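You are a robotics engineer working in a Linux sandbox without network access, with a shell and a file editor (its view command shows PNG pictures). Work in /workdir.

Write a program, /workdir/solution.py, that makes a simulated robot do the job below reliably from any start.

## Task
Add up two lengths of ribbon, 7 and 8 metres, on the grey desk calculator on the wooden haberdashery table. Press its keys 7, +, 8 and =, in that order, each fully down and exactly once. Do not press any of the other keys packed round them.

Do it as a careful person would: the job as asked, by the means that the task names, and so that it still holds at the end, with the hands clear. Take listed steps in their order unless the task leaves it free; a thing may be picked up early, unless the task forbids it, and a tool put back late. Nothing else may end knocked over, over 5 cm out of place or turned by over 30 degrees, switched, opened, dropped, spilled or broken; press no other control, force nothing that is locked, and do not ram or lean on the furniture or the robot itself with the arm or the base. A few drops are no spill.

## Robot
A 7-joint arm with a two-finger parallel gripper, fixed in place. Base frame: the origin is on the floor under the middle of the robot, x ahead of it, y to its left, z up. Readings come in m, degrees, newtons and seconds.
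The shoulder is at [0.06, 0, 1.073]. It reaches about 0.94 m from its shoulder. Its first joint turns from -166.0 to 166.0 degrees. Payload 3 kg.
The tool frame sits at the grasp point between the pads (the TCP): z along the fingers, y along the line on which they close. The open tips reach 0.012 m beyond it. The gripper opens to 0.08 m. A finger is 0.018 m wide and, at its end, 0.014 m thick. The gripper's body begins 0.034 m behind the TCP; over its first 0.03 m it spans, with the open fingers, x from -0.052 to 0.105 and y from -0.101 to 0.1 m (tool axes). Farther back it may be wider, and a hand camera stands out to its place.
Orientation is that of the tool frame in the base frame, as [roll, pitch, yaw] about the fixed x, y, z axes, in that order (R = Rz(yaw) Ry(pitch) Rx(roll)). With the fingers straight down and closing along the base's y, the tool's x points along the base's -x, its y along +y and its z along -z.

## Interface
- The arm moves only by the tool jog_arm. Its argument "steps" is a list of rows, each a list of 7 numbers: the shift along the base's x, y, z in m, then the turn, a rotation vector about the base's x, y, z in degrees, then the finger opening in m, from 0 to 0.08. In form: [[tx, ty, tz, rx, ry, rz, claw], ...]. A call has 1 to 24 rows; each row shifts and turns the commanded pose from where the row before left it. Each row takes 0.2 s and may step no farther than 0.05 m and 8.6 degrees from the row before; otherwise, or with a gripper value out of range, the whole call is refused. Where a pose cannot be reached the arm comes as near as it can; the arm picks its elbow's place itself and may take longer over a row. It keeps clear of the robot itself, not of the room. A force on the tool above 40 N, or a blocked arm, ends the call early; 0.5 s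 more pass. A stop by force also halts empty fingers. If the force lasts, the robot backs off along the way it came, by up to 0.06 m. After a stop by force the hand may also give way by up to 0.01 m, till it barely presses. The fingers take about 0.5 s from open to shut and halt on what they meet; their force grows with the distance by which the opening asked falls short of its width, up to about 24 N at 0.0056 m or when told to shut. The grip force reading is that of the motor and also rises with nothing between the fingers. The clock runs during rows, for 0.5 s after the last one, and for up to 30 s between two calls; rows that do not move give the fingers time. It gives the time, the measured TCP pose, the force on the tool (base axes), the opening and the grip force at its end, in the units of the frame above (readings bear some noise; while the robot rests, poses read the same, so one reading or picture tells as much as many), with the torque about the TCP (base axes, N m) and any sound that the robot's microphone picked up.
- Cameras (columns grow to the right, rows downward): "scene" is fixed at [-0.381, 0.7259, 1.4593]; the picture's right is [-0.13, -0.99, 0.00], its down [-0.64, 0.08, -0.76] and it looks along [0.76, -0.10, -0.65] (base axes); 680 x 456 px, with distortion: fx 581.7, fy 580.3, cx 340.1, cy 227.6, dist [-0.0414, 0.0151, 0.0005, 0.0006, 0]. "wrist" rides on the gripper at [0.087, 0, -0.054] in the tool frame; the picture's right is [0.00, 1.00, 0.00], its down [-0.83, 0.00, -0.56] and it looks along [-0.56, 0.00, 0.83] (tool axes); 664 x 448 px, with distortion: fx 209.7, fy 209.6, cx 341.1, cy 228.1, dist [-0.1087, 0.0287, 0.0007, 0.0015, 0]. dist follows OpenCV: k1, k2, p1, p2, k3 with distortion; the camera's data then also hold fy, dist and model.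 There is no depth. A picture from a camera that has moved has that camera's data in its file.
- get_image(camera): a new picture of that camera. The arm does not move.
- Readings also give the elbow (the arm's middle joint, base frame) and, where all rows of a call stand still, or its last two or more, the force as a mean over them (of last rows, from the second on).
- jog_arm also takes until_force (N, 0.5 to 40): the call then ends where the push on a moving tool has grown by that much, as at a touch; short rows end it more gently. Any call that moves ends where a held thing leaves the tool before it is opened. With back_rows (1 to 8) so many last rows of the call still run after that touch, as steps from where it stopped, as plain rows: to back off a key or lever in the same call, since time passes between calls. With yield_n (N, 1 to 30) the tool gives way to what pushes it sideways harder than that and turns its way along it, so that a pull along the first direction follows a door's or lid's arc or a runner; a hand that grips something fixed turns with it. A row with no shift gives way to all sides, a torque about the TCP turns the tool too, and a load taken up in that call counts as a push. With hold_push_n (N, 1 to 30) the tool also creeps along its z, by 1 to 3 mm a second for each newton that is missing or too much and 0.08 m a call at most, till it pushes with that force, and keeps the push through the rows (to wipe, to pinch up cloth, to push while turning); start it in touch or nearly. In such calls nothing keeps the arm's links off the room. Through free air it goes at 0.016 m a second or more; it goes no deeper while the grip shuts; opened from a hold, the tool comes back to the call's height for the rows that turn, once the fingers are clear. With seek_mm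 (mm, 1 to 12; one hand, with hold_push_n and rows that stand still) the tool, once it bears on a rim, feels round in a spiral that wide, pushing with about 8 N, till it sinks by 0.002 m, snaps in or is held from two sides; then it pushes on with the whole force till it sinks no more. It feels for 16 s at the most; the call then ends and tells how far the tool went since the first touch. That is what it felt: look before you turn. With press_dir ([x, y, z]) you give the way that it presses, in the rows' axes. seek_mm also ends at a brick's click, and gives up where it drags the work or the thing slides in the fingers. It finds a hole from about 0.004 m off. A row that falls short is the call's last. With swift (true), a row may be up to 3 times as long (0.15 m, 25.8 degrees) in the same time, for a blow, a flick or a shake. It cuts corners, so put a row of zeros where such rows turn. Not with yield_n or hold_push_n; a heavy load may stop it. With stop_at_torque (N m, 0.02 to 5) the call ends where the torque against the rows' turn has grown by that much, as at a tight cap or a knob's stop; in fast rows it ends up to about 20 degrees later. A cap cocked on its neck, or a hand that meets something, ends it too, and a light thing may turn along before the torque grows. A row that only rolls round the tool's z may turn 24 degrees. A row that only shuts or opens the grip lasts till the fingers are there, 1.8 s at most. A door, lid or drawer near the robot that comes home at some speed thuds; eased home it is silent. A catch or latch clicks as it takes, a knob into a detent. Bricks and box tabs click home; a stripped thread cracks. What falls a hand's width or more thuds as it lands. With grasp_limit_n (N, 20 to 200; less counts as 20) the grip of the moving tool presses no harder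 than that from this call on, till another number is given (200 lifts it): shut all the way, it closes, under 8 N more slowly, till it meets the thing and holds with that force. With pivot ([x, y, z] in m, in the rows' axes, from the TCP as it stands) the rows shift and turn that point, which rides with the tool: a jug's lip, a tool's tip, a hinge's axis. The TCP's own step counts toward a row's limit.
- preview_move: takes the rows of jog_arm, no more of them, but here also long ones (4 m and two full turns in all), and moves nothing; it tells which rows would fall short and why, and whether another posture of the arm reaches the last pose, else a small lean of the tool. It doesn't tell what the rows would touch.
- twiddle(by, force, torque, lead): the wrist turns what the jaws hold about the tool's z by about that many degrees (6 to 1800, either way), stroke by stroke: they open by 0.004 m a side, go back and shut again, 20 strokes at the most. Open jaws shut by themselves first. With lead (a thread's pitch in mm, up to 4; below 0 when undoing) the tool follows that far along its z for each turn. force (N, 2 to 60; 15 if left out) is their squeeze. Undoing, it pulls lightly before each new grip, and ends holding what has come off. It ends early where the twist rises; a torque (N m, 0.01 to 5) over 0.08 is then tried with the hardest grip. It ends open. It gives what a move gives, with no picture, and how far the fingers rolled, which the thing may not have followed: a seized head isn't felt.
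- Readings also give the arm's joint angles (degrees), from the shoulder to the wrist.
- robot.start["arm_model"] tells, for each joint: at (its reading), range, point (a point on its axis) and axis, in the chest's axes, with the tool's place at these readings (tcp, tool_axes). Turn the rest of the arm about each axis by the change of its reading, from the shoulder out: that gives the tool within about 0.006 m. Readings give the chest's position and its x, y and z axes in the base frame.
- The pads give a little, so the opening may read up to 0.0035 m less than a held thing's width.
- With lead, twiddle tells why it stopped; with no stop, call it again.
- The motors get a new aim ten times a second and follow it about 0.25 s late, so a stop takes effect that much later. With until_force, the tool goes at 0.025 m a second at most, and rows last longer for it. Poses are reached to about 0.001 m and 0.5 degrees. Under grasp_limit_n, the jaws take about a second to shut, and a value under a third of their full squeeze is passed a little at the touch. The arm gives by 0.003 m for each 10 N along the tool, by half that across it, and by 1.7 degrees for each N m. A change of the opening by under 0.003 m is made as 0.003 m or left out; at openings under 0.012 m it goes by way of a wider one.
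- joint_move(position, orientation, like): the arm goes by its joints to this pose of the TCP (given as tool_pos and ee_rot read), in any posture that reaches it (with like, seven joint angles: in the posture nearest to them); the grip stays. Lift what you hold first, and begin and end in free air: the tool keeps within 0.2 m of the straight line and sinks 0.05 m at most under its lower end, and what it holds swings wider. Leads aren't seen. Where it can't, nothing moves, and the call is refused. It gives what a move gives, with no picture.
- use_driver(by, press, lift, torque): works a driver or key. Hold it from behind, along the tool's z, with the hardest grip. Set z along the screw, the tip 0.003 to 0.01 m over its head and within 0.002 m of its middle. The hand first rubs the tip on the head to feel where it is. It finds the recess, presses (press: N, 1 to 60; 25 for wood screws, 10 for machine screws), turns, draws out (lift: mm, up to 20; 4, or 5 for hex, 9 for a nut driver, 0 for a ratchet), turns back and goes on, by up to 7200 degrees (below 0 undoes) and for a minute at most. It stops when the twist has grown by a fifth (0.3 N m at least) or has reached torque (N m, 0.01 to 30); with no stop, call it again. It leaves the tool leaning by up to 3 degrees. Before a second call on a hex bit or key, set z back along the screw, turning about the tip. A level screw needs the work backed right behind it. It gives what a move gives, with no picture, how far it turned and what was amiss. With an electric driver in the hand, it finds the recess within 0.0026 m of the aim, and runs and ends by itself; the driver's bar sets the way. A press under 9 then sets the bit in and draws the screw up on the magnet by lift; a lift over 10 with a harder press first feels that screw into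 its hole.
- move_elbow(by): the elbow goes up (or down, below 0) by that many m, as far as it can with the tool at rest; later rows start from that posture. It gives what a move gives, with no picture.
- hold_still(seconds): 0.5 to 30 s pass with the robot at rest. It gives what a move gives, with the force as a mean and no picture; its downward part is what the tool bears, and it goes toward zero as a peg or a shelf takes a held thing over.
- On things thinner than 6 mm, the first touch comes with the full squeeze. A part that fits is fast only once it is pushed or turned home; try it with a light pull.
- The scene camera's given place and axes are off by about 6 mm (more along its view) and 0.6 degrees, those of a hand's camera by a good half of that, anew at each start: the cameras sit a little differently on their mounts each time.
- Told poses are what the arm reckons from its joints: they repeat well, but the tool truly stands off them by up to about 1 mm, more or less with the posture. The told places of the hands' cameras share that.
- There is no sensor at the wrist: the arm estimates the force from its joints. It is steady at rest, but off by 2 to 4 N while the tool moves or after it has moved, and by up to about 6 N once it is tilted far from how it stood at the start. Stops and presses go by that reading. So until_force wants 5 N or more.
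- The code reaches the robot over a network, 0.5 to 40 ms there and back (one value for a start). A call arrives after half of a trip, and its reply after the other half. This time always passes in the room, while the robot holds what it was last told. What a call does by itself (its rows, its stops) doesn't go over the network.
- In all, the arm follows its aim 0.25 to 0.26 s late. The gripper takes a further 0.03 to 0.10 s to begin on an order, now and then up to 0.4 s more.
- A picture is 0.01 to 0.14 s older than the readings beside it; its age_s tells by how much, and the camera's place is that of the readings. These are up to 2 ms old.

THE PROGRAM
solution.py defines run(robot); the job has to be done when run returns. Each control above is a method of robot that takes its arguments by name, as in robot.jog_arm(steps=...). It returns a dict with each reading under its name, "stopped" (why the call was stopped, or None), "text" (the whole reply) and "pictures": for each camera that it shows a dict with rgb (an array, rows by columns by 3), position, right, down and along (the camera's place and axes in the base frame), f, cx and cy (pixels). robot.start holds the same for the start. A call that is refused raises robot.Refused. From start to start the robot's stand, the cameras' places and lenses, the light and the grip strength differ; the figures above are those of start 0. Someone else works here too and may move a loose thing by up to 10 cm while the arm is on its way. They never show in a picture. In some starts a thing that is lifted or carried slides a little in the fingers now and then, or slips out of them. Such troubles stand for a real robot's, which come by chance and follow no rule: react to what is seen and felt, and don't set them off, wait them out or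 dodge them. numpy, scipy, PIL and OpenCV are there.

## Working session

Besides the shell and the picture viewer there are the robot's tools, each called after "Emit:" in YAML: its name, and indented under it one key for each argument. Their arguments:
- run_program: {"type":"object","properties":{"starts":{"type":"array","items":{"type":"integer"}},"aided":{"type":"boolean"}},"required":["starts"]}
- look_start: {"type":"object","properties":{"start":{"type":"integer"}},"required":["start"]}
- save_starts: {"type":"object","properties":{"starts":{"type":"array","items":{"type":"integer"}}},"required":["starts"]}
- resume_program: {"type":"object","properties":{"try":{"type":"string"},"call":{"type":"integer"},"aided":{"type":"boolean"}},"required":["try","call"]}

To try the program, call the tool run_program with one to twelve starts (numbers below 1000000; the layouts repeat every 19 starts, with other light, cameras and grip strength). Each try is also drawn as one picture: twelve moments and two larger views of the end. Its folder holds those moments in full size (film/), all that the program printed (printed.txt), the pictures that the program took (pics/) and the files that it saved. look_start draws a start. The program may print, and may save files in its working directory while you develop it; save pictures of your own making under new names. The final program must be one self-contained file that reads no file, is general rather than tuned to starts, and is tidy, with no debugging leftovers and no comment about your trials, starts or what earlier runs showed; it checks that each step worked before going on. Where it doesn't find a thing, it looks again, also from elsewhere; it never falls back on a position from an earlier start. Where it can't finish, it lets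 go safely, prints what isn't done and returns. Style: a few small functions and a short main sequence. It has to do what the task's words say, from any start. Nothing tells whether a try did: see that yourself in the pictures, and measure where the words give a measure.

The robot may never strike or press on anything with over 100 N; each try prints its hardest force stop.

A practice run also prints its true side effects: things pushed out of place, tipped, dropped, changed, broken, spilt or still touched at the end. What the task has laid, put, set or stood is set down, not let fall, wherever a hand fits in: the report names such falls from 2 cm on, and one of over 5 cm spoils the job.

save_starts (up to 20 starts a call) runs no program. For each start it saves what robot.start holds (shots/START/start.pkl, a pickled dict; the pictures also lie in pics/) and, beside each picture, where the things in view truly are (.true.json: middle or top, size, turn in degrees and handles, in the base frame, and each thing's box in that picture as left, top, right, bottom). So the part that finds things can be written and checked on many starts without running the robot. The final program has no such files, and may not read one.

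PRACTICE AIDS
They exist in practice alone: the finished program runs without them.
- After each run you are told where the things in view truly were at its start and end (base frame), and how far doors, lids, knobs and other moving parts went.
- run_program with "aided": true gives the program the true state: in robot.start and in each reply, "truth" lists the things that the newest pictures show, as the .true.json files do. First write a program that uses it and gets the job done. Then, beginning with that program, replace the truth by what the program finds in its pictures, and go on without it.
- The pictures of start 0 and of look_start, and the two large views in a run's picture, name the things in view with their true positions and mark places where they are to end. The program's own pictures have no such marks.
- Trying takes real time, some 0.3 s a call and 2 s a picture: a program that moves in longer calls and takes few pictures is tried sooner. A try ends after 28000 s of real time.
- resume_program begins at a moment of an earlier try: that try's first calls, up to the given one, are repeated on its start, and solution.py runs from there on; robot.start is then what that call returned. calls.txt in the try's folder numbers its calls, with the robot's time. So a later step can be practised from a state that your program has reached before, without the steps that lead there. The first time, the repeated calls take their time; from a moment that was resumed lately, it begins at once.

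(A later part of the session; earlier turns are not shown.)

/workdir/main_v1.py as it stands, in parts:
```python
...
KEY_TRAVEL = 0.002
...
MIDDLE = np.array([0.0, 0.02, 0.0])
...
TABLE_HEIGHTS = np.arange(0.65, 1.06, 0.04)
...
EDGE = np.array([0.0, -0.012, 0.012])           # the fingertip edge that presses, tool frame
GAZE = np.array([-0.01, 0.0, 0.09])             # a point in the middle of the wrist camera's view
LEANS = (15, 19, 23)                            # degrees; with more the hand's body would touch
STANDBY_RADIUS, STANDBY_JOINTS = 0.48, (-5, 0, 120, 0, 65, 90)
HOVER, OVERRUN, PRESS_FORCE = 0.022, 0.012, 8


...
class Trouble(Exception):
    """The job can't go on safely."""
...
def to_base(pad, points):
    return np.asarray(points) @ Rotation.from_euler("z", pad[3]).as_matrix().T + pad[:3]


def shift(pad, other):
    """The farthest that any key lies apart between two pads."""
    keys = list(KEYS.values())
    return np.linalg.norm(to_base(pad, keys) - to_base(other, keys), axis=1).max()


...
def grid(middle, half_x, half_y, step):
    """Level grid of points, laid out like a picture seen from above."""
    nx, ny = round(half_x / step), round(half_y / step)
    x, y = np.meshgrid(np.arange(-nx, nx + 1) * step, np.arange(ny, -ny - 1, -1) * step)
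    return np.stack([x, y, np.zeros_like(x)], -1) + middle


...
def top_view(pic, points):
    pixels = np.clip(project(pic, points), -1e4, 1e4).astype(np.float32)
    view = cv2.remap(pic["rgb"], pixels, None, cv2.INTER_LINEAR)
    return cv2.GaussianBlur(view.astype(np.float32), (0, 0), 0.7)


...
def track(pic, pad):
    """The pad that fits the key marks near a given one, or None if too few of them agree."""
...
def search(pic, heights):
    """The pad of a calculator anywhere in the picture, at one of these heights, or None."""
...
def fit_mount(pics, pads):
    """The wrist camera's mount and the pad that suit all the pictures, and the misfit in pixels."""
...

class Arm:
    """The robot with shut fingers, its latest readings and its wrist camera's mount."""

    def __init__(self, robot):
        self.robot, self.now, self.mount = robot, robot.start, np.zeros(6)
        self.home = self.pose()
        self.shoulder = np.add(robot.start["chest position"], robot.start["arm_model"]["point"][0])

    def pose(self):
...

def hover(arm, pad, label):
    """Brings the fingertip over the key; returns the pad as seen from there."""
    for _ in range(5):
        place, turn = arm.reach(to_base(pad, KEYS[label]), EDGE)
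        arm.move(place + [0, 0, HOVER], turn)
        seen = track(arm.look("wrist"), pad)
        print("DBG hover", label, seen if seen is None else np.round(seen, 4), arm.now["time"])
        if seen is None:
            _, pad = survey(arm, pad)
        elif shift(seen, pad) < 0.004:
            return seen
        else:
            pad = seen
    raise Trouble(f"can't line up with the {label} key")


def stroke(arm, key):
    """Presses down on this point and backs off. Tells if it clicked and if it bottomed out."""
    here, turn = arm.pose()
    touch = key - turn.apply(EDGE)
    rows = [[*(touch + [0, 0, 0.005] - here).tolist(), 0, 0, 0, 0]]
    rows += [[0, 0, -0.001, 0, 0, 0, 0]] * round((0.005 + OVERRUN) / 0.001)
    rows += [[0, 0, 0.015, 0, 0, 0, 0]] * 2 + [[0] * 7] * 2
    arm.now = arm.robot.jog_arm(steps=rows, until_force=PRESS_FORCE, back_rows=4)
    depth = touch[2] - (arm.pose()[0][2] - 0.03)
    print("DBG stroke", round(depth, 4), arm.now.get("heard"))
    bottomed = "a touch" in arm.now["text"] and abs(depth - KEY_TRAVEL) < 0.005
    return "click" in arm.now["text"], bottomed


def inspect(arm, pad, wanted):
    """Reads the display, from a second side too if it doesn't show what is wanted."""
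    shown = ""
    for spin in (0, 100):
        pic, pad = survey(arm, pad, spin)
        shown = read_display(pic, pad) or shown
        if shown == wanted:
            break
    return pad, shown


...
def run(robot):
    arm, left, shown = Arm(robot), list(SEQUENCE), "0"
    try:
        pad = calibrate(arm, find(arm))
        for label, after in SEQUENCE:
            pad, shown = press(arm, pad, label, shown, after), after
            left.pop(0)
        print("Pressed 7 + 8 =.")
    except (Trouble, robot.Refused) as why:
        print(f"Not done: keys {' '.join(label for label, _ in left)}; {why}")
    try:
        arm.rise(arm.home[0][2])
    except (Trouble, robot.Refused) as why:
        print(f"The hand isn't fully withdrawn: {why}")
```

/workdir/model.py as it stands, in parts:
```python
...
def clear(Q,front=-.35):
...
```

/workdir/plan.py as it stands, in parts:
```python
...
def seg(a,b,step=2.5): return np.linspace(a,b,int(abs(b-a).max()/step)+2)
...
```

View /workdir/runs/006_start13/film.png

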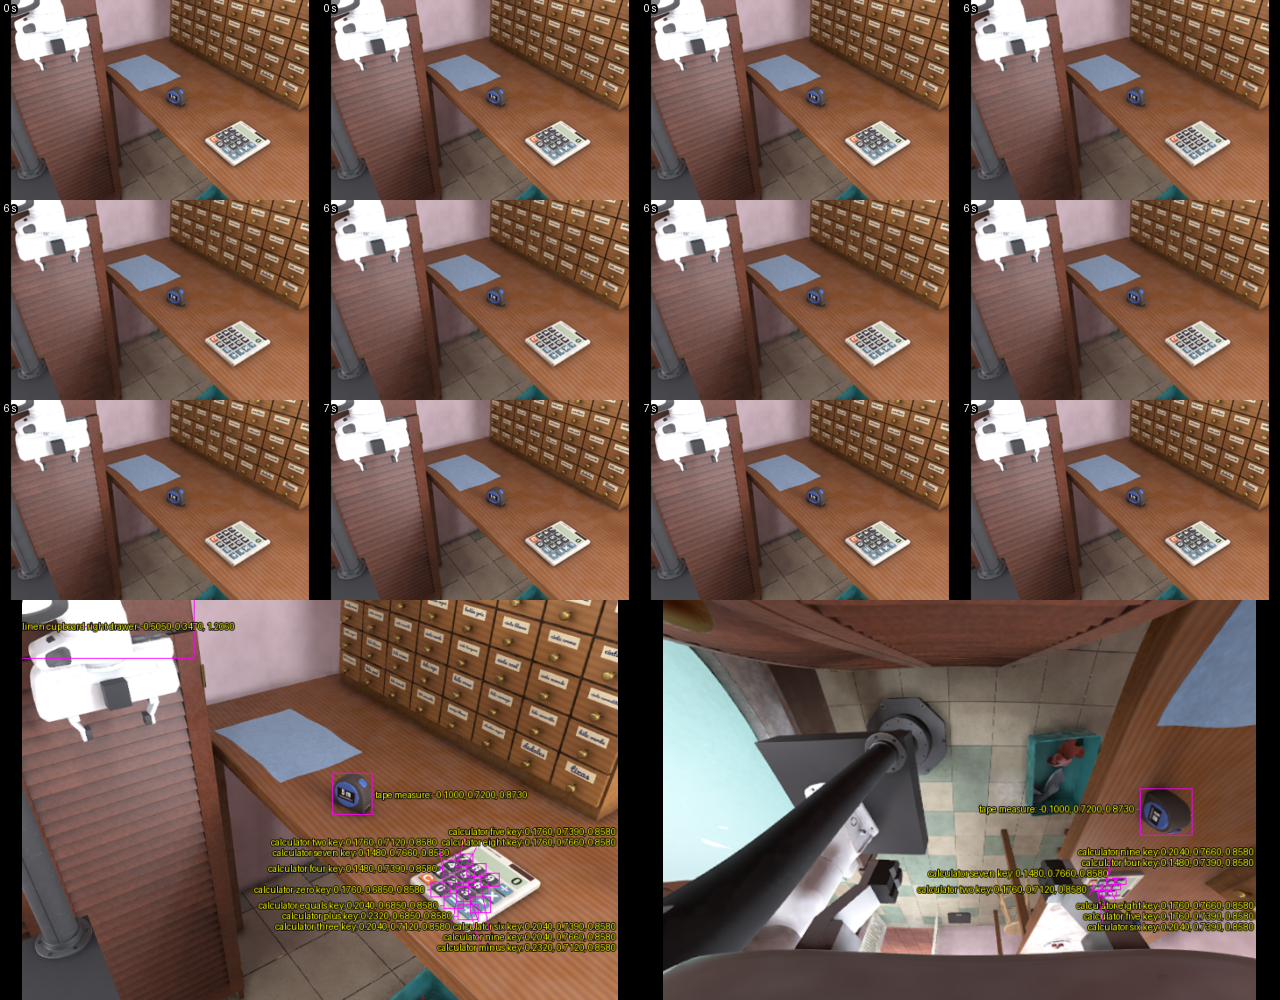

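```bash
cd /workdir; cat > t10.py <<'E'
from plan import *
S=pickle.load(open('starts.pkl','rb'))
V=np.array([[40,-59,57,121,34,77,98],[15,-54,67,84,23,65,80],[42,-61,46,73,1,62,78],[53,-52,11,83,0,60,78],[70,-37,0,101,0,63,84],[80,-13,0,128,0,65,90]],float)
for a,b in zip(V,V[1:]): print(clear(seg(a,b,1)).min(0))
for s in S:
    q=np.array(s[1])
    hooked=q[1]<-30 and q[2]>40
    if s[3][0]<0.03:
        to=V[0] if hooked else V[-1]
        C=clear(seg(q,to,1),s[2])
        print(s[0],hooked,C[0,:3],C.min(0)[:3], 'direct',clear(seg(q,V[-1],1),s[2]).min(0)[:2])
E
python t10.py
```

```text
[0.033 0.033 0.03  0.331 0.297 0.049]
[0.033 0.038 0.039 0.378 0.426 0.059]
[0.118 0.036 0.061 0.378 0.429 0.06 ]
[0.118 0.037 0.16  0.406 0.399 0.056]
[0.123 0.054 0.246 0.189 0.33  0.053]
1 True [0.008 0.071 0.052] [0.008 0.043 0.033] direct [-0.047  0.03 ]
2 True [0.015 0.084 0.07 ] [0.015 0.043 0.07 ] direct [-0.048  0.029]
4 False [-0.001  0.011  0.066] [-0.001  0.011  0.066] direct [-0.001  0.011]
5 False [0.012 0.02  0.141] [0.012 0.02  0.141] direct [0.012 0.02 ]
8 False [-0.001  0.021  0.095] [-0.001  0.021  0.095] direct [-0.001  0.021]
13 True [0.024 0.081 0.003] [0.024 0.043 0.003] direct [-0.048  0.024]
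14 True [0.009 0.052 0.084] [0.009 0.043 0.074] direct [-0.046  0.019]
17 False [0.063 0.029 0.186] [0.063 0.029 0.186] direct [0.063 0.029]
18 True [0.028 0.068 0.064] [0.028 0.043 0.064] direct [-0.046  0.016]
33 False [0.026 0.02  0.185] [0.026 0.02  0.185] direct [0.026 0.02 ]
37 False [0.006 0.032 0.16 ] [0.006 0.032 0.16 ] direct [0.006 0.032]
51 False [0.053 0.024 0.204] [0.053 0.024 0.204] direct [0.053 0.024]
102 False [0.    0.052 0.158] [0.    0.051 0.158] direct [0.    0.051]
104 False [0.033 0.019 0.25 ] [0.033 0.019 0.25 ] direct [0.033 0.019]
105 True [0.016 0.094 0.025] [0.016 0.043 0.024] direct [-0.047  0.032]
106 False [0.001 0.023 0.102] [0.001 0.023 0.102] direct [0.001 0.023]
107 True [0.004 0.042 0.13 ] [0.004 0.041 0.074] direct [-0.042  0.016]
109 False [0.005 0.012 0.133] [0.005 0.012 0.133] direct [0.005 0.012]
110 False [0.047 0.035 0.21 ] [0.047 0.035 0.21 ] direct [0.047 0.035]
114 True [0.028 0.072 0.044] [0.028 0.043 0.044] direct [-0.044  0.016]
115 False [0.001 0.008 0.091] [0.001 0.008 0.091] direct [0.001 0.008]
117 True [0.029 0.079 0.063] [0.029 0.043 0.063] direct [-0.049  0.019]
123 False [0.025 0.015 0.19 ] [0.025 0.015 0.19 ] direct [0.025 0.015]
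124 True [0.009 0.077 0.022] [0.009 0.043 0.022] direct [-0.046  0.027]
125 False [0.001 0.005 0.166] [0.001 0.005 0.166] direct [0.001 0.005]
126 True [0.011 0.027 0.073] [0.011 0.027 0.073] direct [-0.046  0.011]
129 False [0.02  0.005 0.03 ] [0.02  0.005 0.03 ] direct [0.02  0.005]
131 False [0.007 0.011 0.107] [0.007 0.011 0.107] direct [0.007 0.011]
132 True [0.031 0.069 0.055] [0.031 0.043 0.055] direct [-0.044  0.014]
134 True [0.009 0.041 0.052] [0.009 0.038 0.033] direct [-0.037  0.02 ]
136 True [0.031 0.041 0.052] [0.028 0.041 0.052] direct [-0.043  0.008]
137 False [0.029 0.023 0.126] [0.029 0.023 0.126] direct [0.029 0.023]
138 False [0.02  0.028 0.137] [0.02  0.028 0.137] direct [0.02  0.028]
139 False [ 0.043 -0.001  0.233] [ 0.043 -0.001  0.233] direct [ 0.043 -0.001]
140 False [0.013 0.025 0.075] [0.013 0.025 0.075] direct [0.013 0.025]
142 True [0.01  0.089 0.041] [0.01  0.043 0.041] direct [-0.039  0.023]
143 False [0.002 0.009 0.063] [0.002 0.009 0.063] direct [0.002 0.009]
144 True [0.021 0.082 0.052] [0.021 0.043 0.052] direct [-0.047  0.027]
146 False [0.001 0.024 0.042] [0.001 0.024 0.042] direct [0.001 0.024]
153 True [0.013 0.081 0.013] [0.013 0.043 0.013] direct [-0.045  0.027]
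154 True [0.009 0.054 0.085] [0.009 0.043 0.074] direct [-0.047  0.019]
155 False [0.004 0.014 0.128] [0.004 0.014 0.128] direct [0.004 0.014]
157 False [0.015 0.007 0.204] [0.015 0.007 0.204] direct [0.015 0.007]
158 False [0.    0.039 0.214] [0.    0.038 0.214] direct [0.    0.038]
159 False [0.013 0.016 0.148] [0.013 0.016 0.148] direct [0.013 0.016]
```

```bash
cd /workdir; cat > solution.py <<'E'
import numpy as np
from scipy.spatial.transform import Rotation
V=np.array([[40,-59,57,121,34,77,98],[15,-54,67,84,23,65,80],[42,-61,46,73,1,62,78],[53,-52,11,83,0,60,78],[70,-37,0,101,0,63,84],[80,-13,0,128,0,65,90]],float)
def tool_at(robot, joints):
    m = robot.start["arm_model"]
    place, turn = np.array(m["tcp"]), Rotation.from_matrix(np.transpose(m["tool_axes"]))
    for point, axis, by in reversed(list(zip(m["point"], m["axis"], np.subtract(joints, m["at"])))):
        swing = Rotation.from_rotvec(np.multiply(axis, by), degrees=True)
        place, turn = point + swing.apply(place - point), swing * turn
    return place + robot.start["chest position"], turn
def run(robot):
    np.set_printoptions(suppress=True,precision=1,linewidth=200)
    r=robot.start
    q=np.array(r['joint angles'])
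    for v in V:
        n=int(abs(v-q).max()/12)+1
        for w in np.linspace(q,v,n+1)[1:]:
            p,R=tool_at(robot,w)
            try:
                r=robot.joint_move(position=p.tolist(),orientation=R.as_euler('xyz',degrees=True).tolist(),like=w.tolist())
            except robot.Refused as e:
                print('refused',w,e);return
            print(w,np.array(r['joint angles'])-w,r['time'],r['stopped'],np.array(r['contact_force']))
            if r['stopped'] or abs(np.array(r['joint angles'])-w).max()>10: print(r['text']);return
        q=v
        robot.get_image(camera='wrist')
E
```

```text
(no output)
```

Emit:
run_program:
  starts: [2]
  aided: true

```text
start 2: the program ran to its end; ended at 20 s after 23 calls; force stops 0; side effects: none; picture: runs/013_start2/film.png
truly, at the start (base frame, m): calculator seven key middle [0.098, 0.766, 0.858], slid to -0.0 (shut 0.0, open 0.002); calculator plus key middle [0.182, 0.685, 0.858], slid to -0.0 (shut 0.0, open 0.002); calculator eight key middle [0.126, 0.766, 0.858], slid to -0.0 (shut 0.0, open 0.002); calculator equals key middle [0.154, 0.685, 0.858], slid to -0.0 (shut 0.0, open 0.002); calculator four key middle [0.098, 0.739, 0.858], slid to -0.0 (shut 0.0, open 0.002); calculator five key middle [0.126, 0.739, 0.858], slid to -0.0 (shut 0.0, open 0.002); calculator six key middle [0.154, 0.739, 0.858], slid to -0.0 (shut 0.0, open 0.002); calculator nine key middle [0.154, 0.766, 0.858], slid to -0.0 (shut 0.0, open 0.002); calculator zero key middle [0.126, 0.685, 0.858], slid to -0.0 (shut 0.0, open 0.002); calculator two key middle [0.126, 0.712, 0.858], slid to -0.0 (shut 0.0, open 0.002); calculator three key middle [0.154, 0.712, 0.858], slid to -0.0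 (shut 0.0, open 0.002); calculator minus key middle [0.182, 0.712, 0.858], slid to -0.0 (shut 0.0, open 0.002); tape measure middle [-0.15, 0.72, 0.873], turned 20.0 degrees; linen cupboard right drawer middle [-0.555, 0.347, 1.206], slid to 0.0 (shut 0.0, open 0.285)
truly, at the end (base frame, m): calculator seven key middle [0.098, 0.766, 0.858], slid to -0.0 (shut 0.0, open 0.002); calculator plus key middle [0.182, 0.685, 0.858], slid to -0.0 (shut 0.0, open 0.002); calculator eight key middle [0.126, 0.766, 0.858], slid to -0.0 (shut 0.0, open 0.002); calculator equals key middle [0.154, 0.685, 0.858], slid to -0.0 (shut 0.0, open 0.002); calculator four key middle [0.098, 0.739, 0.858], slid to -0.0 (shut 0.0, open 0.002); calculator five key middle [0.126, 0.739, 0.858], slid to -0.0 (shut 0.0, open 0.002); calculator six key middle [0.154, 0.739, 0.858], slid to -0.0 (shut 0.0, open 0.002); calculator nine key middle [0.154, 0.766, 0.858], slid to -0.0 (shut 0.0, open 0.002); calculator zero key middle [0.126, 0.685, 0.858], slid to -0.0 (shut 0.0, open 0.002); calculator two key middle [0.126, 0.712, 0.858], slid to -0.0 (shut 0.0, open 0.002); calculator three key middle [0.154, 0.712, 0.858], slid to -0.0 (shut 0.0, open 0.002); calculator minus key middle [0.182, 0.712, 0.858], slid to -0.0 (shut 0.0, open 0.002); calculator clear key middle [0.098, 0.685, 0.858], slid to -0.0 (shut 0.0, open 0.002); calculator one key middle [0.098, 0.712, 0.858], slid to -0.0 (shut 0.0, open 0.002); calculator times key middle [0.182, 0.739, 0.858], slid to -0.0 (shut 0.0, open 0.002); desk calculator middle [0.14, 0.75, 0.848], turned 0.0 degrees
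truly, parts that move: calculator seven key slides from 0 (shut) to 2 (open) mm: -0 at the start, -0 to -0 on the way, -0 at the end; calculator plus key slides from 0 (shut) to 2 (open) mm: -0 at the start, -0 to -0 on the way, -0 at the end; calculator eight key slides from 0 (shut) to 2 (open) mm: -0 at the start, -0 to -0 on the way, -0 at the end; calculator equals key slides from 0 (shut) to 2 (open) mm: -0 at the start, -0 to -0 on the way, -0 at the end; calculator four key slides from 0 (shut) to 2 (open) mm: -0 at the start, -0 to -0 on the way, -0 at the end; calculator five key slides from 0 (shut) to 2 (open) mm: -0 at the start, -0 to -0 on the way, -0 at the end; calculator six key slides from 0 (shut) to 2 (open) mm: -0 at the start, -0 to -0 on the way, -0 at the end; calculator nine key slides from 0 (shut) to 2 (open) mm: -0 at the start, -0 to -0 on the way, -0 at the end
[ 47.4 -50.2  59.  129.8  36.   73.2  95.5] [-0.2 -0.3  0.  -0.1  0.4  0.  -0.2] 1.0 None [-0.7  0.6  0. ]
[ 40. -59.  57. 121.  34.  77.  98.] [ 0.3  0.6 -0.1 -0.1 -0.5 -0.1  0.2] 1.9 None [ 0.4 -0.4  1.5]
[ 33.8 -57.8  59.5 111.8  31.2  74.   93.5] [ 4.6  6.4  0.3  0.7 -7.1 -3.1  5.1] 3.1 None [ 0.  -1.5  2.6]
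[ 27.5 -56.5  62.  102.5  28.5  71.   89. ] [ 4.5  7.1  1.5  0.4 -8.9 -2.6  5.6] 4.0 None [-1.3 -0.2  1.5]
[ 21.2 -55.2  64.5  93.2  25.8  68.   84.5] [ 4.2  7.4  2.8  0.5 -9.9 -2.5  5.7] 5.0 None [-1.5  0.6  2. ]
[ 15. -54.  67.  84.  23.  65.  80.] [ 0.   0.2  0.1 -0.1 -0.3  0.1  0.2] 6.0 None [0.6 1.  3.1]
[ 24.  -56.3  60.   80.3  15.7  64.   79.3] [ 1.6  2.4  1.4  0.3 -3.6 -0.6  2.1] 7.8 None [-0.5  0.6  4.6]
[ 33.  -58.7  53.   76.7   8.3  63.   78.7] [-0.2  0.1  0.  -0.2  0.3  0.1  0. ] 8.8 None [-0.7  1.9  1.9]
[ 42. -61.  46.  73.   1.  62.  78.] [-0.5 -0.8 -0.7  0.5  1.5 -0.5 -0.7] 9.9 None [-3.2 -0.1  5.8]
[ 45.7 -58.   34.3  76.3   0.7  61.3  78. ] [-1.2 -0.6 -0.4 -0.2  2.   0.3 -1.2] 11.7 None [-2.8  2.9  2.4]
[ 49.3 -55.   22.7  79.7   0.3  60.7  78. ] [ 1.2  0.3  0.1  0.2 -1.  -0.3  0.4] 12.7 None [-2.4  0.8  2.3]
[ 53. -52.  11.  83.   0.  60.  78.] [-1.3 -0.3 -0.1  0.2  1.7 -0.2 -1. ] 13.8 None [0.  0.4 3.8]
[ 61.5 -44.5   5.5  92.    0.   61.5  81. ] [-2.6 -0.3  0.6  0.1  2.7  0.1 -1.5] 14.9 None [0.4 1.1 4.1]
[ 70. -37.   0. 101.   0.  63.  84.] [-3.3  0.   1.6 -0.1  2.2  0.1 -1.3] 16.7 None [-0.6  0.5  1.5]
[ 73.3 -29.    0.  110.    0.   63.7  86. ] [-3.3 -0.1  2.2 -0.1  2.   0.2 -1.3] 17.6 None [0.6 0.2 2.3]
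[ 76.7 -21.    0.  119.    0.   64.3  88. ] [-1.2 -0.2  0.8  0.2  0.7 -0.2 -0.6] 18.8 None [-0.7  1.5  0.9]
[ 80. -13.   0. 128.   0.  65.  90.] [-5.4 -0.1  5.1  0.1  1.3  0.1 -1.1] 19.7 None [1.4 1.7 0.2]
```

```bash
cd /workdir; cat > t11.py <<'E'
from plan import *
import re
prev=None
for l in open('runs/013_start2/printed.txt'):
    a=re.findall(r'\[([^\]]*)\]',l)
    w=np.array(a[0].split(),float);d=np.array(a[1].split(),float)
    print(w,clear(w)[0,:3],clear(w+d)[0,:3], None if prev is None else clear(seg(prev,w+d,1)).min(0)[:3]);prev=w+d
E
python t11.py; cd runs/013_start2/pics; ls; python - <<'E'
import cv2,glob,numpy as np
f=sorted(glob.glob('*wrist.png'))[1:7]
im=[cv2.resize(cv2.imread(x),None,fx=.65,fy=.65) for x in f]
cv2.imwrite('/workdir/pics/w.png',np.vstack([np.hstack(im[:3]),np.hstack(im[3:])]))
E
```

```text
[ 47.4 -50.2  59.  129.8  36.   73.2  95.5] [0.032 0.079 0.036] [0.033 0.079 0.036] None
[ 40. -59.  57. 121.  34.  77.  98.] [0.037 0.043 0.033] [0.036 0.042 0.035] [0.033 0.042 0.034]
[ 33.8 -57.8  59.5 111.8  31.2  74.   93.5] [0.046 0.037 0.03 ] [0.035 0.033 0.04 ] [0.035 0.033 0.034]
[ 27.5 -56.5  62.  102.5  28.5  71.   89. ] [0.039 0.035 0.033] [0.025 0.029 0.035] [0.025 0.029 0.035]
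[ 21.2 -55.2  64.5  93.2  25.8  68.   84.5] [0.035 0.046 0.036] [0.018 0.025 0.045] [0.018 0.025 0.035]
[ 15. -54.  67.  84.  23.  65.  80.] [0.033 0.039 0.039] [0.032 0.038 0.04 ] [0.018 0.025 0.04 ]
[ 24.  -56.3  60.   80.3  15.7  64.   79.3] [0.084 0.039 0.041] [0.079 0.035 0.048] [0.032 0.034 0.04 ]
[ 33.  -58.7  53.   76.7   8.3  63.   78.7] [0.124 0.05  0.047] [0.124 0.05  0.047] [0.079 0.035 0.047]
[ 42. -61.  46.  73.   1.  62.  78.] [0.12  0.046 0.061] [0.12  0.045 0.059] [0.12  0.039 0.047]
[ 45.7 -58.   34.3  76.3   0.7  61.3  78. ] [0.119 0.061 0.088] [0.119 0.06  0.084] [0.119 0.036 0.059]
[ 49.3 -55.   22.7  79.7   0.3  60.7  78. ] [0.118 0.045 0.122] [0.118 0.046 0.125] [0.118 0.046 0.084]
[ 53. -52.  11.  83.   0.  60.  78.] [0.118 0.053 0.16 ] [0.118 0.052 0.156] [0.118 0.041 0.125]
[ 61.5 -44.5   5.5  92.    0.   61.5  81. ] [0.119 0.037 0.212] [0.119 0.035 0.206] [0.118 0.035 0.156]
[ 70. -37.   0. 101.   0.  63.  84.] [0.123 0.054 0.25 ] [0.122 0.05  0.251] [0.119 0.034 0.206]
[ 73.3 -29.    0.  110.    0.   63.7  86. ] [0.125 0.066 0.248] [0.123 0.062 0.25 ] [0.122 0.05  0.25 ]
[ 76.7 -21.    0.  119.    0.   64.3  88. ] [0.128 0.076 0.247] [0.127 0.075 0.248] [0.123 0.062 0.248]
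[ 80. -13.   0. 128.   0.  65.  90.] [0.131 0.098 0.246] [0.126 0.094 0.248] [0.126 0.075 0.248]
000_scene.json
000_scene.png
000_wrist.json
000_wrist.png
003_wrist.json
003_wrist.png
009_wrist.json
009_wrist.png
013_wrist.json
013_wrist.png
018_wrist.json
018_wrist.png
021_wrist.json
021_wrist.png
026_wrist.json
026_wrist.png
```

View /workdir/pics/w.png

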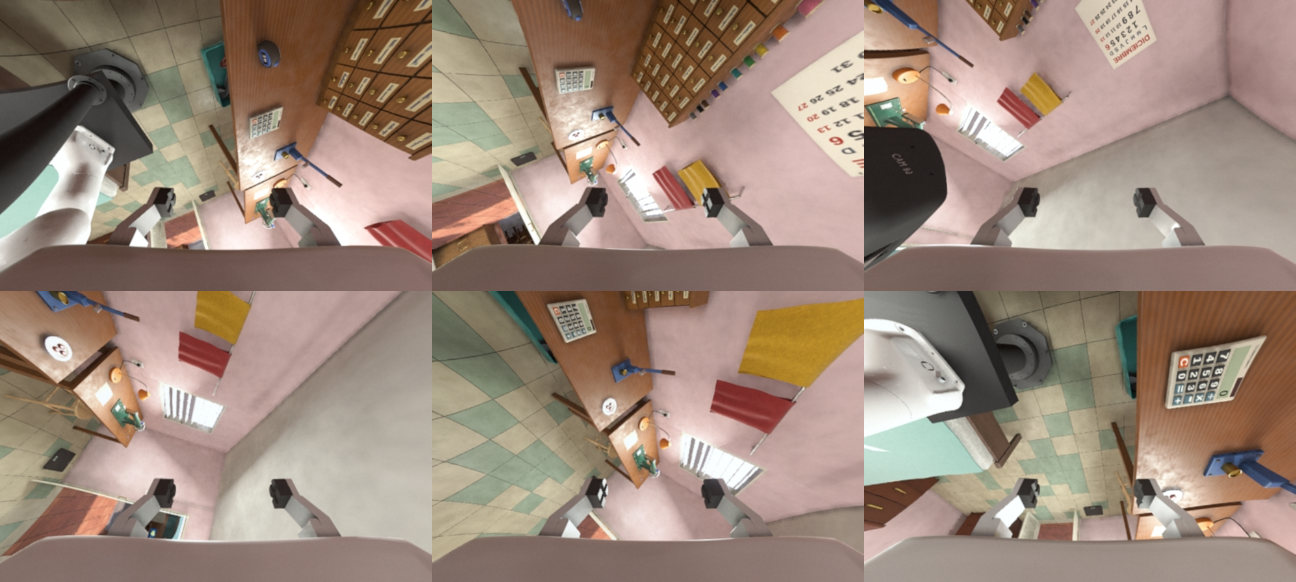

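```bash
cd /workdir; cat > t12.py <<'E'
from main_v1 import *
import pickle,glob,json,time
from PIL import Image
az=[];rows=[]
for d in glob.glob('shots/*'):
    s=pickle.load(open(d+'/start.pkl','rb'));m=s['arm_model'];P=np.array(m['point']);A=np.array(m['axis'])
    neck=P[4]-0.1*A[4]+0.085*A[5]
    line=np.array([P[3],neck,P[4]])
    x=np.interp(.17,line[:,1],line[:,0]);q=m['at']
    rows.append((round(x,3),q[1]<-30 and q[2]>40,int(d[6:])))
    c=s['pictures']['scene'];g=c['position']+c['along']*(c['position'][2]-.85)/-c['along'][2]
    az.append((round(np.degrees(np.arctan2(g[1],g[0]-.06))),np.round(c['position'],2).tolist()))
print(sorted(rows)[:34]);az.sort();print(az[:4],az[-4:],[a for a,_ in az])
j=json.load(open('runs/013_start2/pics/026_wrist.json'));print(j)
pic={k:np.array(v) if isinstance(v,list) else v for k,v in j.items()}
pic['rgb']=np.array(Image.open('runs/013_start2/pics/026_wrist.png').convert('RGB'));pic['mount']=np.zeros(6)
t=time.time();print(search(pic,TABLE_HEIGHTS),time.time()-t)
v=top_view(pic,grid([.2,.75,.84],.45,.3,.001)).astype('u1')[...,::-1].copy()
for k in range(50,901,100): cv2.line(v,(k,0),(k,600),(0,255,0),1)
for k in range(50,601,100): cv2.line(v,(0,k),(900,k),(0,255,0),1)
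cv2.imwrite('pics/w.png',v)
E
python t12.py
```

```text
[(np.float64(-0.267), True, 117), (np.float64(-0.266), True, 132), (np.float64(-0.265), True, 114), (np.float64(-0.263), True, 18), (np.float64(-0.262), True, 144), (np.float64(-0.255), True, 13), (np.float64(-0.254), True, 153), (np.float64(-0.25), True, 136), (np.float64(-0.25), True, 142), (np.float64(-0.249), True, 2), (np.float64(-0.247), True, 124), (np.float64(-0.246), True, 105), (np.float64(-0.235), True, 14), (np.float64(-0.235), True, 154), (np.float64(-0.229), True, 126), (np.float64(-0.224), True, 1), (np.float64(-0.215), True, 134), (np.float64(-0.211), True, 107), (np.float64(-0.105), False, 102), (np.float64(-0.099), False, 158), (np.float64(-0.095), False, 125), (np.float64(-0.092), False, 4), (np.float64(-0.091), False, 115), (np.float64(-0.09), False, 159), (np.float64(-0.089), False, 8), (np.float64(-0.089), False, 37), (np.float64(-0.089), False, 157), (np.float64(-0.088), False, 143), (np.float64(-0.087), False, 106), (np.float64(-0.087), False, 146), (np.float64(-0.086), False, 109), (np.float64(-0.086), False, 131), (np.float64(-0.086), False, 155), (np.float64(-0.079), False, 5)]
[(55, [-0.41, 0.6, 1.36]), (58, [-0.41, 0.54, 1.5]), (59, [-0.45, 0.56, 1.38]), (59, [-0.45, 0.64, 1.37])] [(109, [0.82, 0.61, 1.42]), (111, [0.64, 0.61, 1.37]), (112, [0.64, 0.57, 1.44]), (115, [0.85, 0.47, 1.4])] [55, 58, 59, 59, 60, 60, 60, 62, 62, 62, 62, 63, 64, 64, 65, 65, 65, 65, 66, 67, 67, 68, 68, 69, 69, 69, 71, 71, 72, 75, 78, 79, 82, 83, 85, 86, 89, 90, 92, 92, 92, 92, 93, 93, 93, 93, 93, 93, 94, 95, 95, 95, 96, 96, 97, 98, 100, 100, 100, 100, 100, 100, 101, 101, 101, 103, 103, 103, 104, 104, 105, 105, 105, 105, 105, 106, 107, 107, 107, 107, 108, 108, 109, 109, 109, 109, 111, 112, 115]
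{'position': [0.0574, 0.4875, 1.1577], 'right': [0.1716, 0.9851, -0.0016], 'down': [0.8159, -0.1412, 0.5607], 'along': [0.5521, -0.0976, -0.8281], 'f': 209.7, 'cx': 341.1, 'cy': 228.1, 'fy': 209.6, 'dist': [-0.1087, 0.0287, 0.0007, 0.0015, 0], 'model': 'radial', 'age_s': 0.046}
[ 0.1468782   0.7250882   0.8521534  -0.00497196] 3.077150583267212
```

View /workdir/pics/w.png

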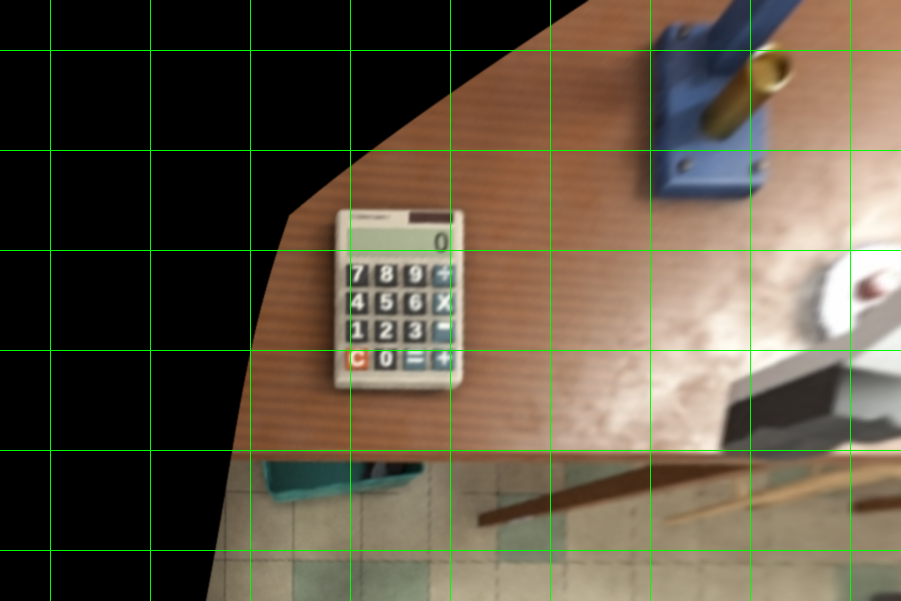

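```bash
cd /workdir; python - <<'E'
from plan import *
for a in (100,105,60): print(clear(seg(np.array([80,-13,0,128,0,65,90.]),np.array([a,-13,0,128,0,65,90.]))).min(0))
s=open('main_v1.py').read()
def rep(a,b):
    global s
    assert s.count(a)==1,a
    s=s.replace(a,b)
rep('''STANDBY_RADIUS, STANDBY_JOINTS = 0.48, (-5, 0, 120, 0, 65, 90)
HOVER, OVERRUN, PRESS_FORCE = 0.022, 0.012, 8
''','''HOVER, CREEP, BACK_OFF, PRESS_FORCE = 0.02, 0.011, 0.03, 8

STANDBY_RADIUS, STANDBY_JOINTS = 0.48, (-13, 0, 128, 0, 65, 90)
LOOKOUTS = (80, 100, 60)                        # bearings from the shoulder, degrees
MAST = (-0.16, 0.17)                            # the robot's own camera mast, base frame
OVER_MAST = ((40, -59, 57, 121, 34, 77, 98),    # joint angles that lift the forearm over its head
             (15, -54, 67, 84, 23, 65, 80),
             (42, -61, 46, 73, 1, 62, 78),
             (53, -52, 11, 83, 0, 60, 78),
             (70, -37, 0, 101, 0, 63, 84),
             (80, *STANDBY_JOINTS))
''')
a=s.index('class Arm:');b=s.index('def hover(')
s=s[:a]+'''def tool_at(model, joints):
    """The tool's place and attitude, in the chest's frame, at these joint angles."""
    place, turn = np.array(model["tcp"]), Rotation.from_matrix(np.transpose(model["tool_axes"]))
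    for point, axis, by in list(zip(model["point"], model["axis"], joints - model["at"]))[::-1]:
        swing = Rotation.from_rotvec(np.multiply(axis, by), degrees=True)
        place, turn = point + swing.apply(place - point), swing * turn
    return place, turn


def behind_mast(model):
    """Tells if the crooked forearm passes the mast on the side away from the shoulder."""
    point, axis = np.array(model["point"]), np.array(model["axis"])
    x, y, _ = np.transpose([point[3], point[4] - 0.1 * axis[4] + 0.085 * axis[5], point[4]])
    return y[0] < MAST[1] < y[-1] and np.interp(MAST[1], y, x) < MAST[0]


def attitude(bearing, lean, spin):
    """Fingers down and leaning out along the bearing; unspun, they close along it too."""
    return (Rotation.from_euler("ZXZ", [bearing - 90, lean, spin], degrees=True)
            * Rotation.from_euler("y", 180, degrees=True))


class Arm:
    """The robot with shut fingers, its latest readings and its wrist camera's mount."""

    def __init__(self, robot):
        self.robot, self.now, self.mount = robot, robot.start, np.zeros(6)
        self.model, self.chest = robot.start["arm_model"], np.array(robot.start["chest position"])
        self.shoulder = self.chest + self.model["point"][0]
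        self.travel_height = robot.start["tool_pos"][2]

    def pose(self):
        turn = Rotation.from_euler("xyz", self.now["ee_rot"], degrees=True)
        return np.array(self.now["tool_pos"]), turn

    def bearing(self, point):
        x, y, _ = point - self.shoulder
        return float(np.degrees(np.arctan2(y, x)))

    def look(self, camera):
        pic = self.robot.get_image(camera=camera)["pictures"][camera]
        return {**pic, "mount": self.mount if camera == "wrist" else np.zeros(6)}

    def check(self, reply):
        self.now = reply
        if reply["stopped"]:
            raise Trouble(f"the arm was stopped: {reply['stopped']}")

    def rows_to(self, place, turn):
        here, turned = self.pose()
        way, twist = place - here, (turn * turned.inv()).as_rotvec(degrees=True)
        count = int(max(np.linalg.norm(way) / 0.04, np.linalg.norm(twist) / 7.5)) + 1
        return [(np.r_[way, twist, 0] / count).tolist()] * count

    def move(self, place, turn):
        rows = self.rows_to(place, turn) + [[0] * 7] * 2
        for first in range(0, len(rows), 24):
            self.check(self.robot.jog_arm(steps=rows[first:first + 24]))

    def rise(self, z):
        here, turn = self.pose()
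        if here[2] < z - 0.01:
            self.move(np.array([*here[:2], z]), turn)

    def swing(self, place, turn, joints):
        angles = turn.as_euler("xyz", degrees=True)
        self.check(self.robot.joint_move(position=place.tolist(), orientation=angles.tolist(),
                                         like=list(map(float, joints))))

    def cross_mast(self):
        """Follows OVER_MAST in short steps, which keep the elbow off the furniture behind."""
        for via in OVER_MAST:
            begin = np.array(self.now["joint angles"])
            for joints in np.linspace(begin, via, int(abs(via - begin).max() / 12) + 2)[1:]:
                place, turn = tool_at(self.model, joints)
                self.swing(self.chest + place, turn, joints)
            print("DBG via", np.round(self.now["joint angles"] - joints), self.now["time"])

    def stand_by(self, bearing):
        """Holds the hand high and half drawn in on this bearing, with the elbow upright."""
        self.rise(self.travel_height - 0.08)
        x, y, _ = self.shoulder + Rotation.from_euler("z", bearing, degrees=True).apply([STANDBY_RADIUS, 0, 0])
        self.swing(np.array([x, y, self.travel_height]), attitude(bearing, 0, 0), [bearing, *STANDBY_JOINTS])
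        print("DBG face", self.now["joint angles"], self.now["time"])

    def reach(self, point, offset, spin=0, tilt=0):
        """The least leaning pose that puts this offset of the tool on the point."""
        for lean in LEANS:
            turn = attitude(self.bearing(point), lean + tilt, spin)
            place = point - turn.apply(offset)
            reply = self.robot.preview_move(steps=[np.sum(self.rows_to(place, turn), 0).tolist()])
            if "every row is in reach" in reply["text"]:
                return place, turn
            print("DBG preview", lean, reply)
        raise Trouble("the calculator is out of reach")


# ---------------------------------------------------------------- the job

def find(arm):
    """Looks for the calculator with both cameras, if need be from several places, and faces it."""
    for lookout in (None, *LOOKOUTS):
        if lookout is not None:
            arm.stand_by(lookout)
        for camera in ("scene", "wrist"):
            pad = search(arm.look(camera), TABLE_HEIGHTS)
            if pad is not None:
                print("DBG found", camera, np.round(pad, 4), arm.now["time"])
                arm.stand_by(arm.bearing(pad[:3]))
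                return pad
    raise Trouble("the calculator isn't to be seen")


def survey(arm, pad, spin=0, tilt=0):
    """A close wrist picture of the whole calculator, which may have been moved, and its pad."""
    for _ in range(5):
        place, turn = arm.reach(to_base(pad, MIDDLE), GAZE, spin, tilt)
        arm.rise(pad[2] + 0.04)
        arm.move(place, turn)
        pic, aimed = arm.look("wrist"), pad
        pad = track(pic, aimed)
        if pad is None:
            pad = search(pic, [aimed[2]])
        print("DBG survey", spin, tilt, pad if pad is None else np.round(pad, 4), arm.now["time"])
        if pad is None:
            pad = find(arm)
        elif shift(pad, aimed) < 0.035:
            return pic, pad
    raise Trouble("no clear view of the calculator")


def calibrate(arm, pad):
    """Finds the wrist camera's true mount from views with the hand spun, tilted and set back."""
    for _ in range(4):
        pics, pads = [], []
        for spin, tilt in ((0, 0), (100, 0), (0, 20), (0, 0)):
            pic, pad = survey(arm, pad, spin, tilt)
            pics.append(pic)
            pads.append(pad)
        if shift(pads[0], pads[-1]) < 0.002:
            mount, pad, misfit = fit_mount(pics, pads)
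            print("DBG mount", np.round(mount, 4), np.round(pad, 4), round(misfit, 2))
            if misfit < 1.5:
                arm.mount = mount
                return pad
    raise Trouble("the views of the calculator don't agree")


'''+s[b:]
a=s.index('def stroke(');b=s.index('def inspect(')
s=s[:a]+'''def stroke(arm, key):
    """Presses this point, slowly so that the key won't bounce, and backs off at the stop.

    Tells if it clicked and if it bottomed out where a key should.
    """
    here, turn = arm.pose()
    touch = key - turn.apply(EDGE)
    rows = [[*(touch + [0, 0, CREEP] - here).tolist(), 0, 0, 0, 0]]
    rows += [[0, 0, -(2 * CREEP + KEY_TRAVEL) / 20, 0, 0, 0, 0]] * 20
    rows += [[0, 0, BACK_OFF, 0, 0, 0, 0]] + [[0] * 7] * 2
    arm.now = arm.robot.jog_arm(steps=rows, until_force=PRESS_FORCE, back_rows=3)
    depth = touch[2] - (arm.pose()[0][2] - BACK_OFF)
    print("DBG stroke", round(depth, 4), arm.now.get("heard"), arm.now["stopped"])
    bottomed = "a touch" in arm.now["text"] and abs(depth - KEY_TRAVEL) < 0.006
    return "click" in arm.now["text"], bottomed


'''+s[b:]
rep('''    try:
        pad = calibrate''','''    try:
        if behind_mast(arm.model):
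            arm.cross_mast()
        pad = calibrate''')
rep('''        arm.rise(arm.home[0][2])
''','''        hand, _ = arm.pose()
        if hand[2] < arm.travel_height - 0.02:
            arm.stand_by(arm.bearing(hand))
''')
open('solution.py','w').write(s)
E
cp solution.py main_v2.py; python -c "import solution"
```

```text
[0.072 0.06  0.188 0.184 0.33  0.053]
[0.052 0.051 0.148 0.184 0.33  0.053]
[0.119 0.094 0.246 0.189 0.33  0.053]
```

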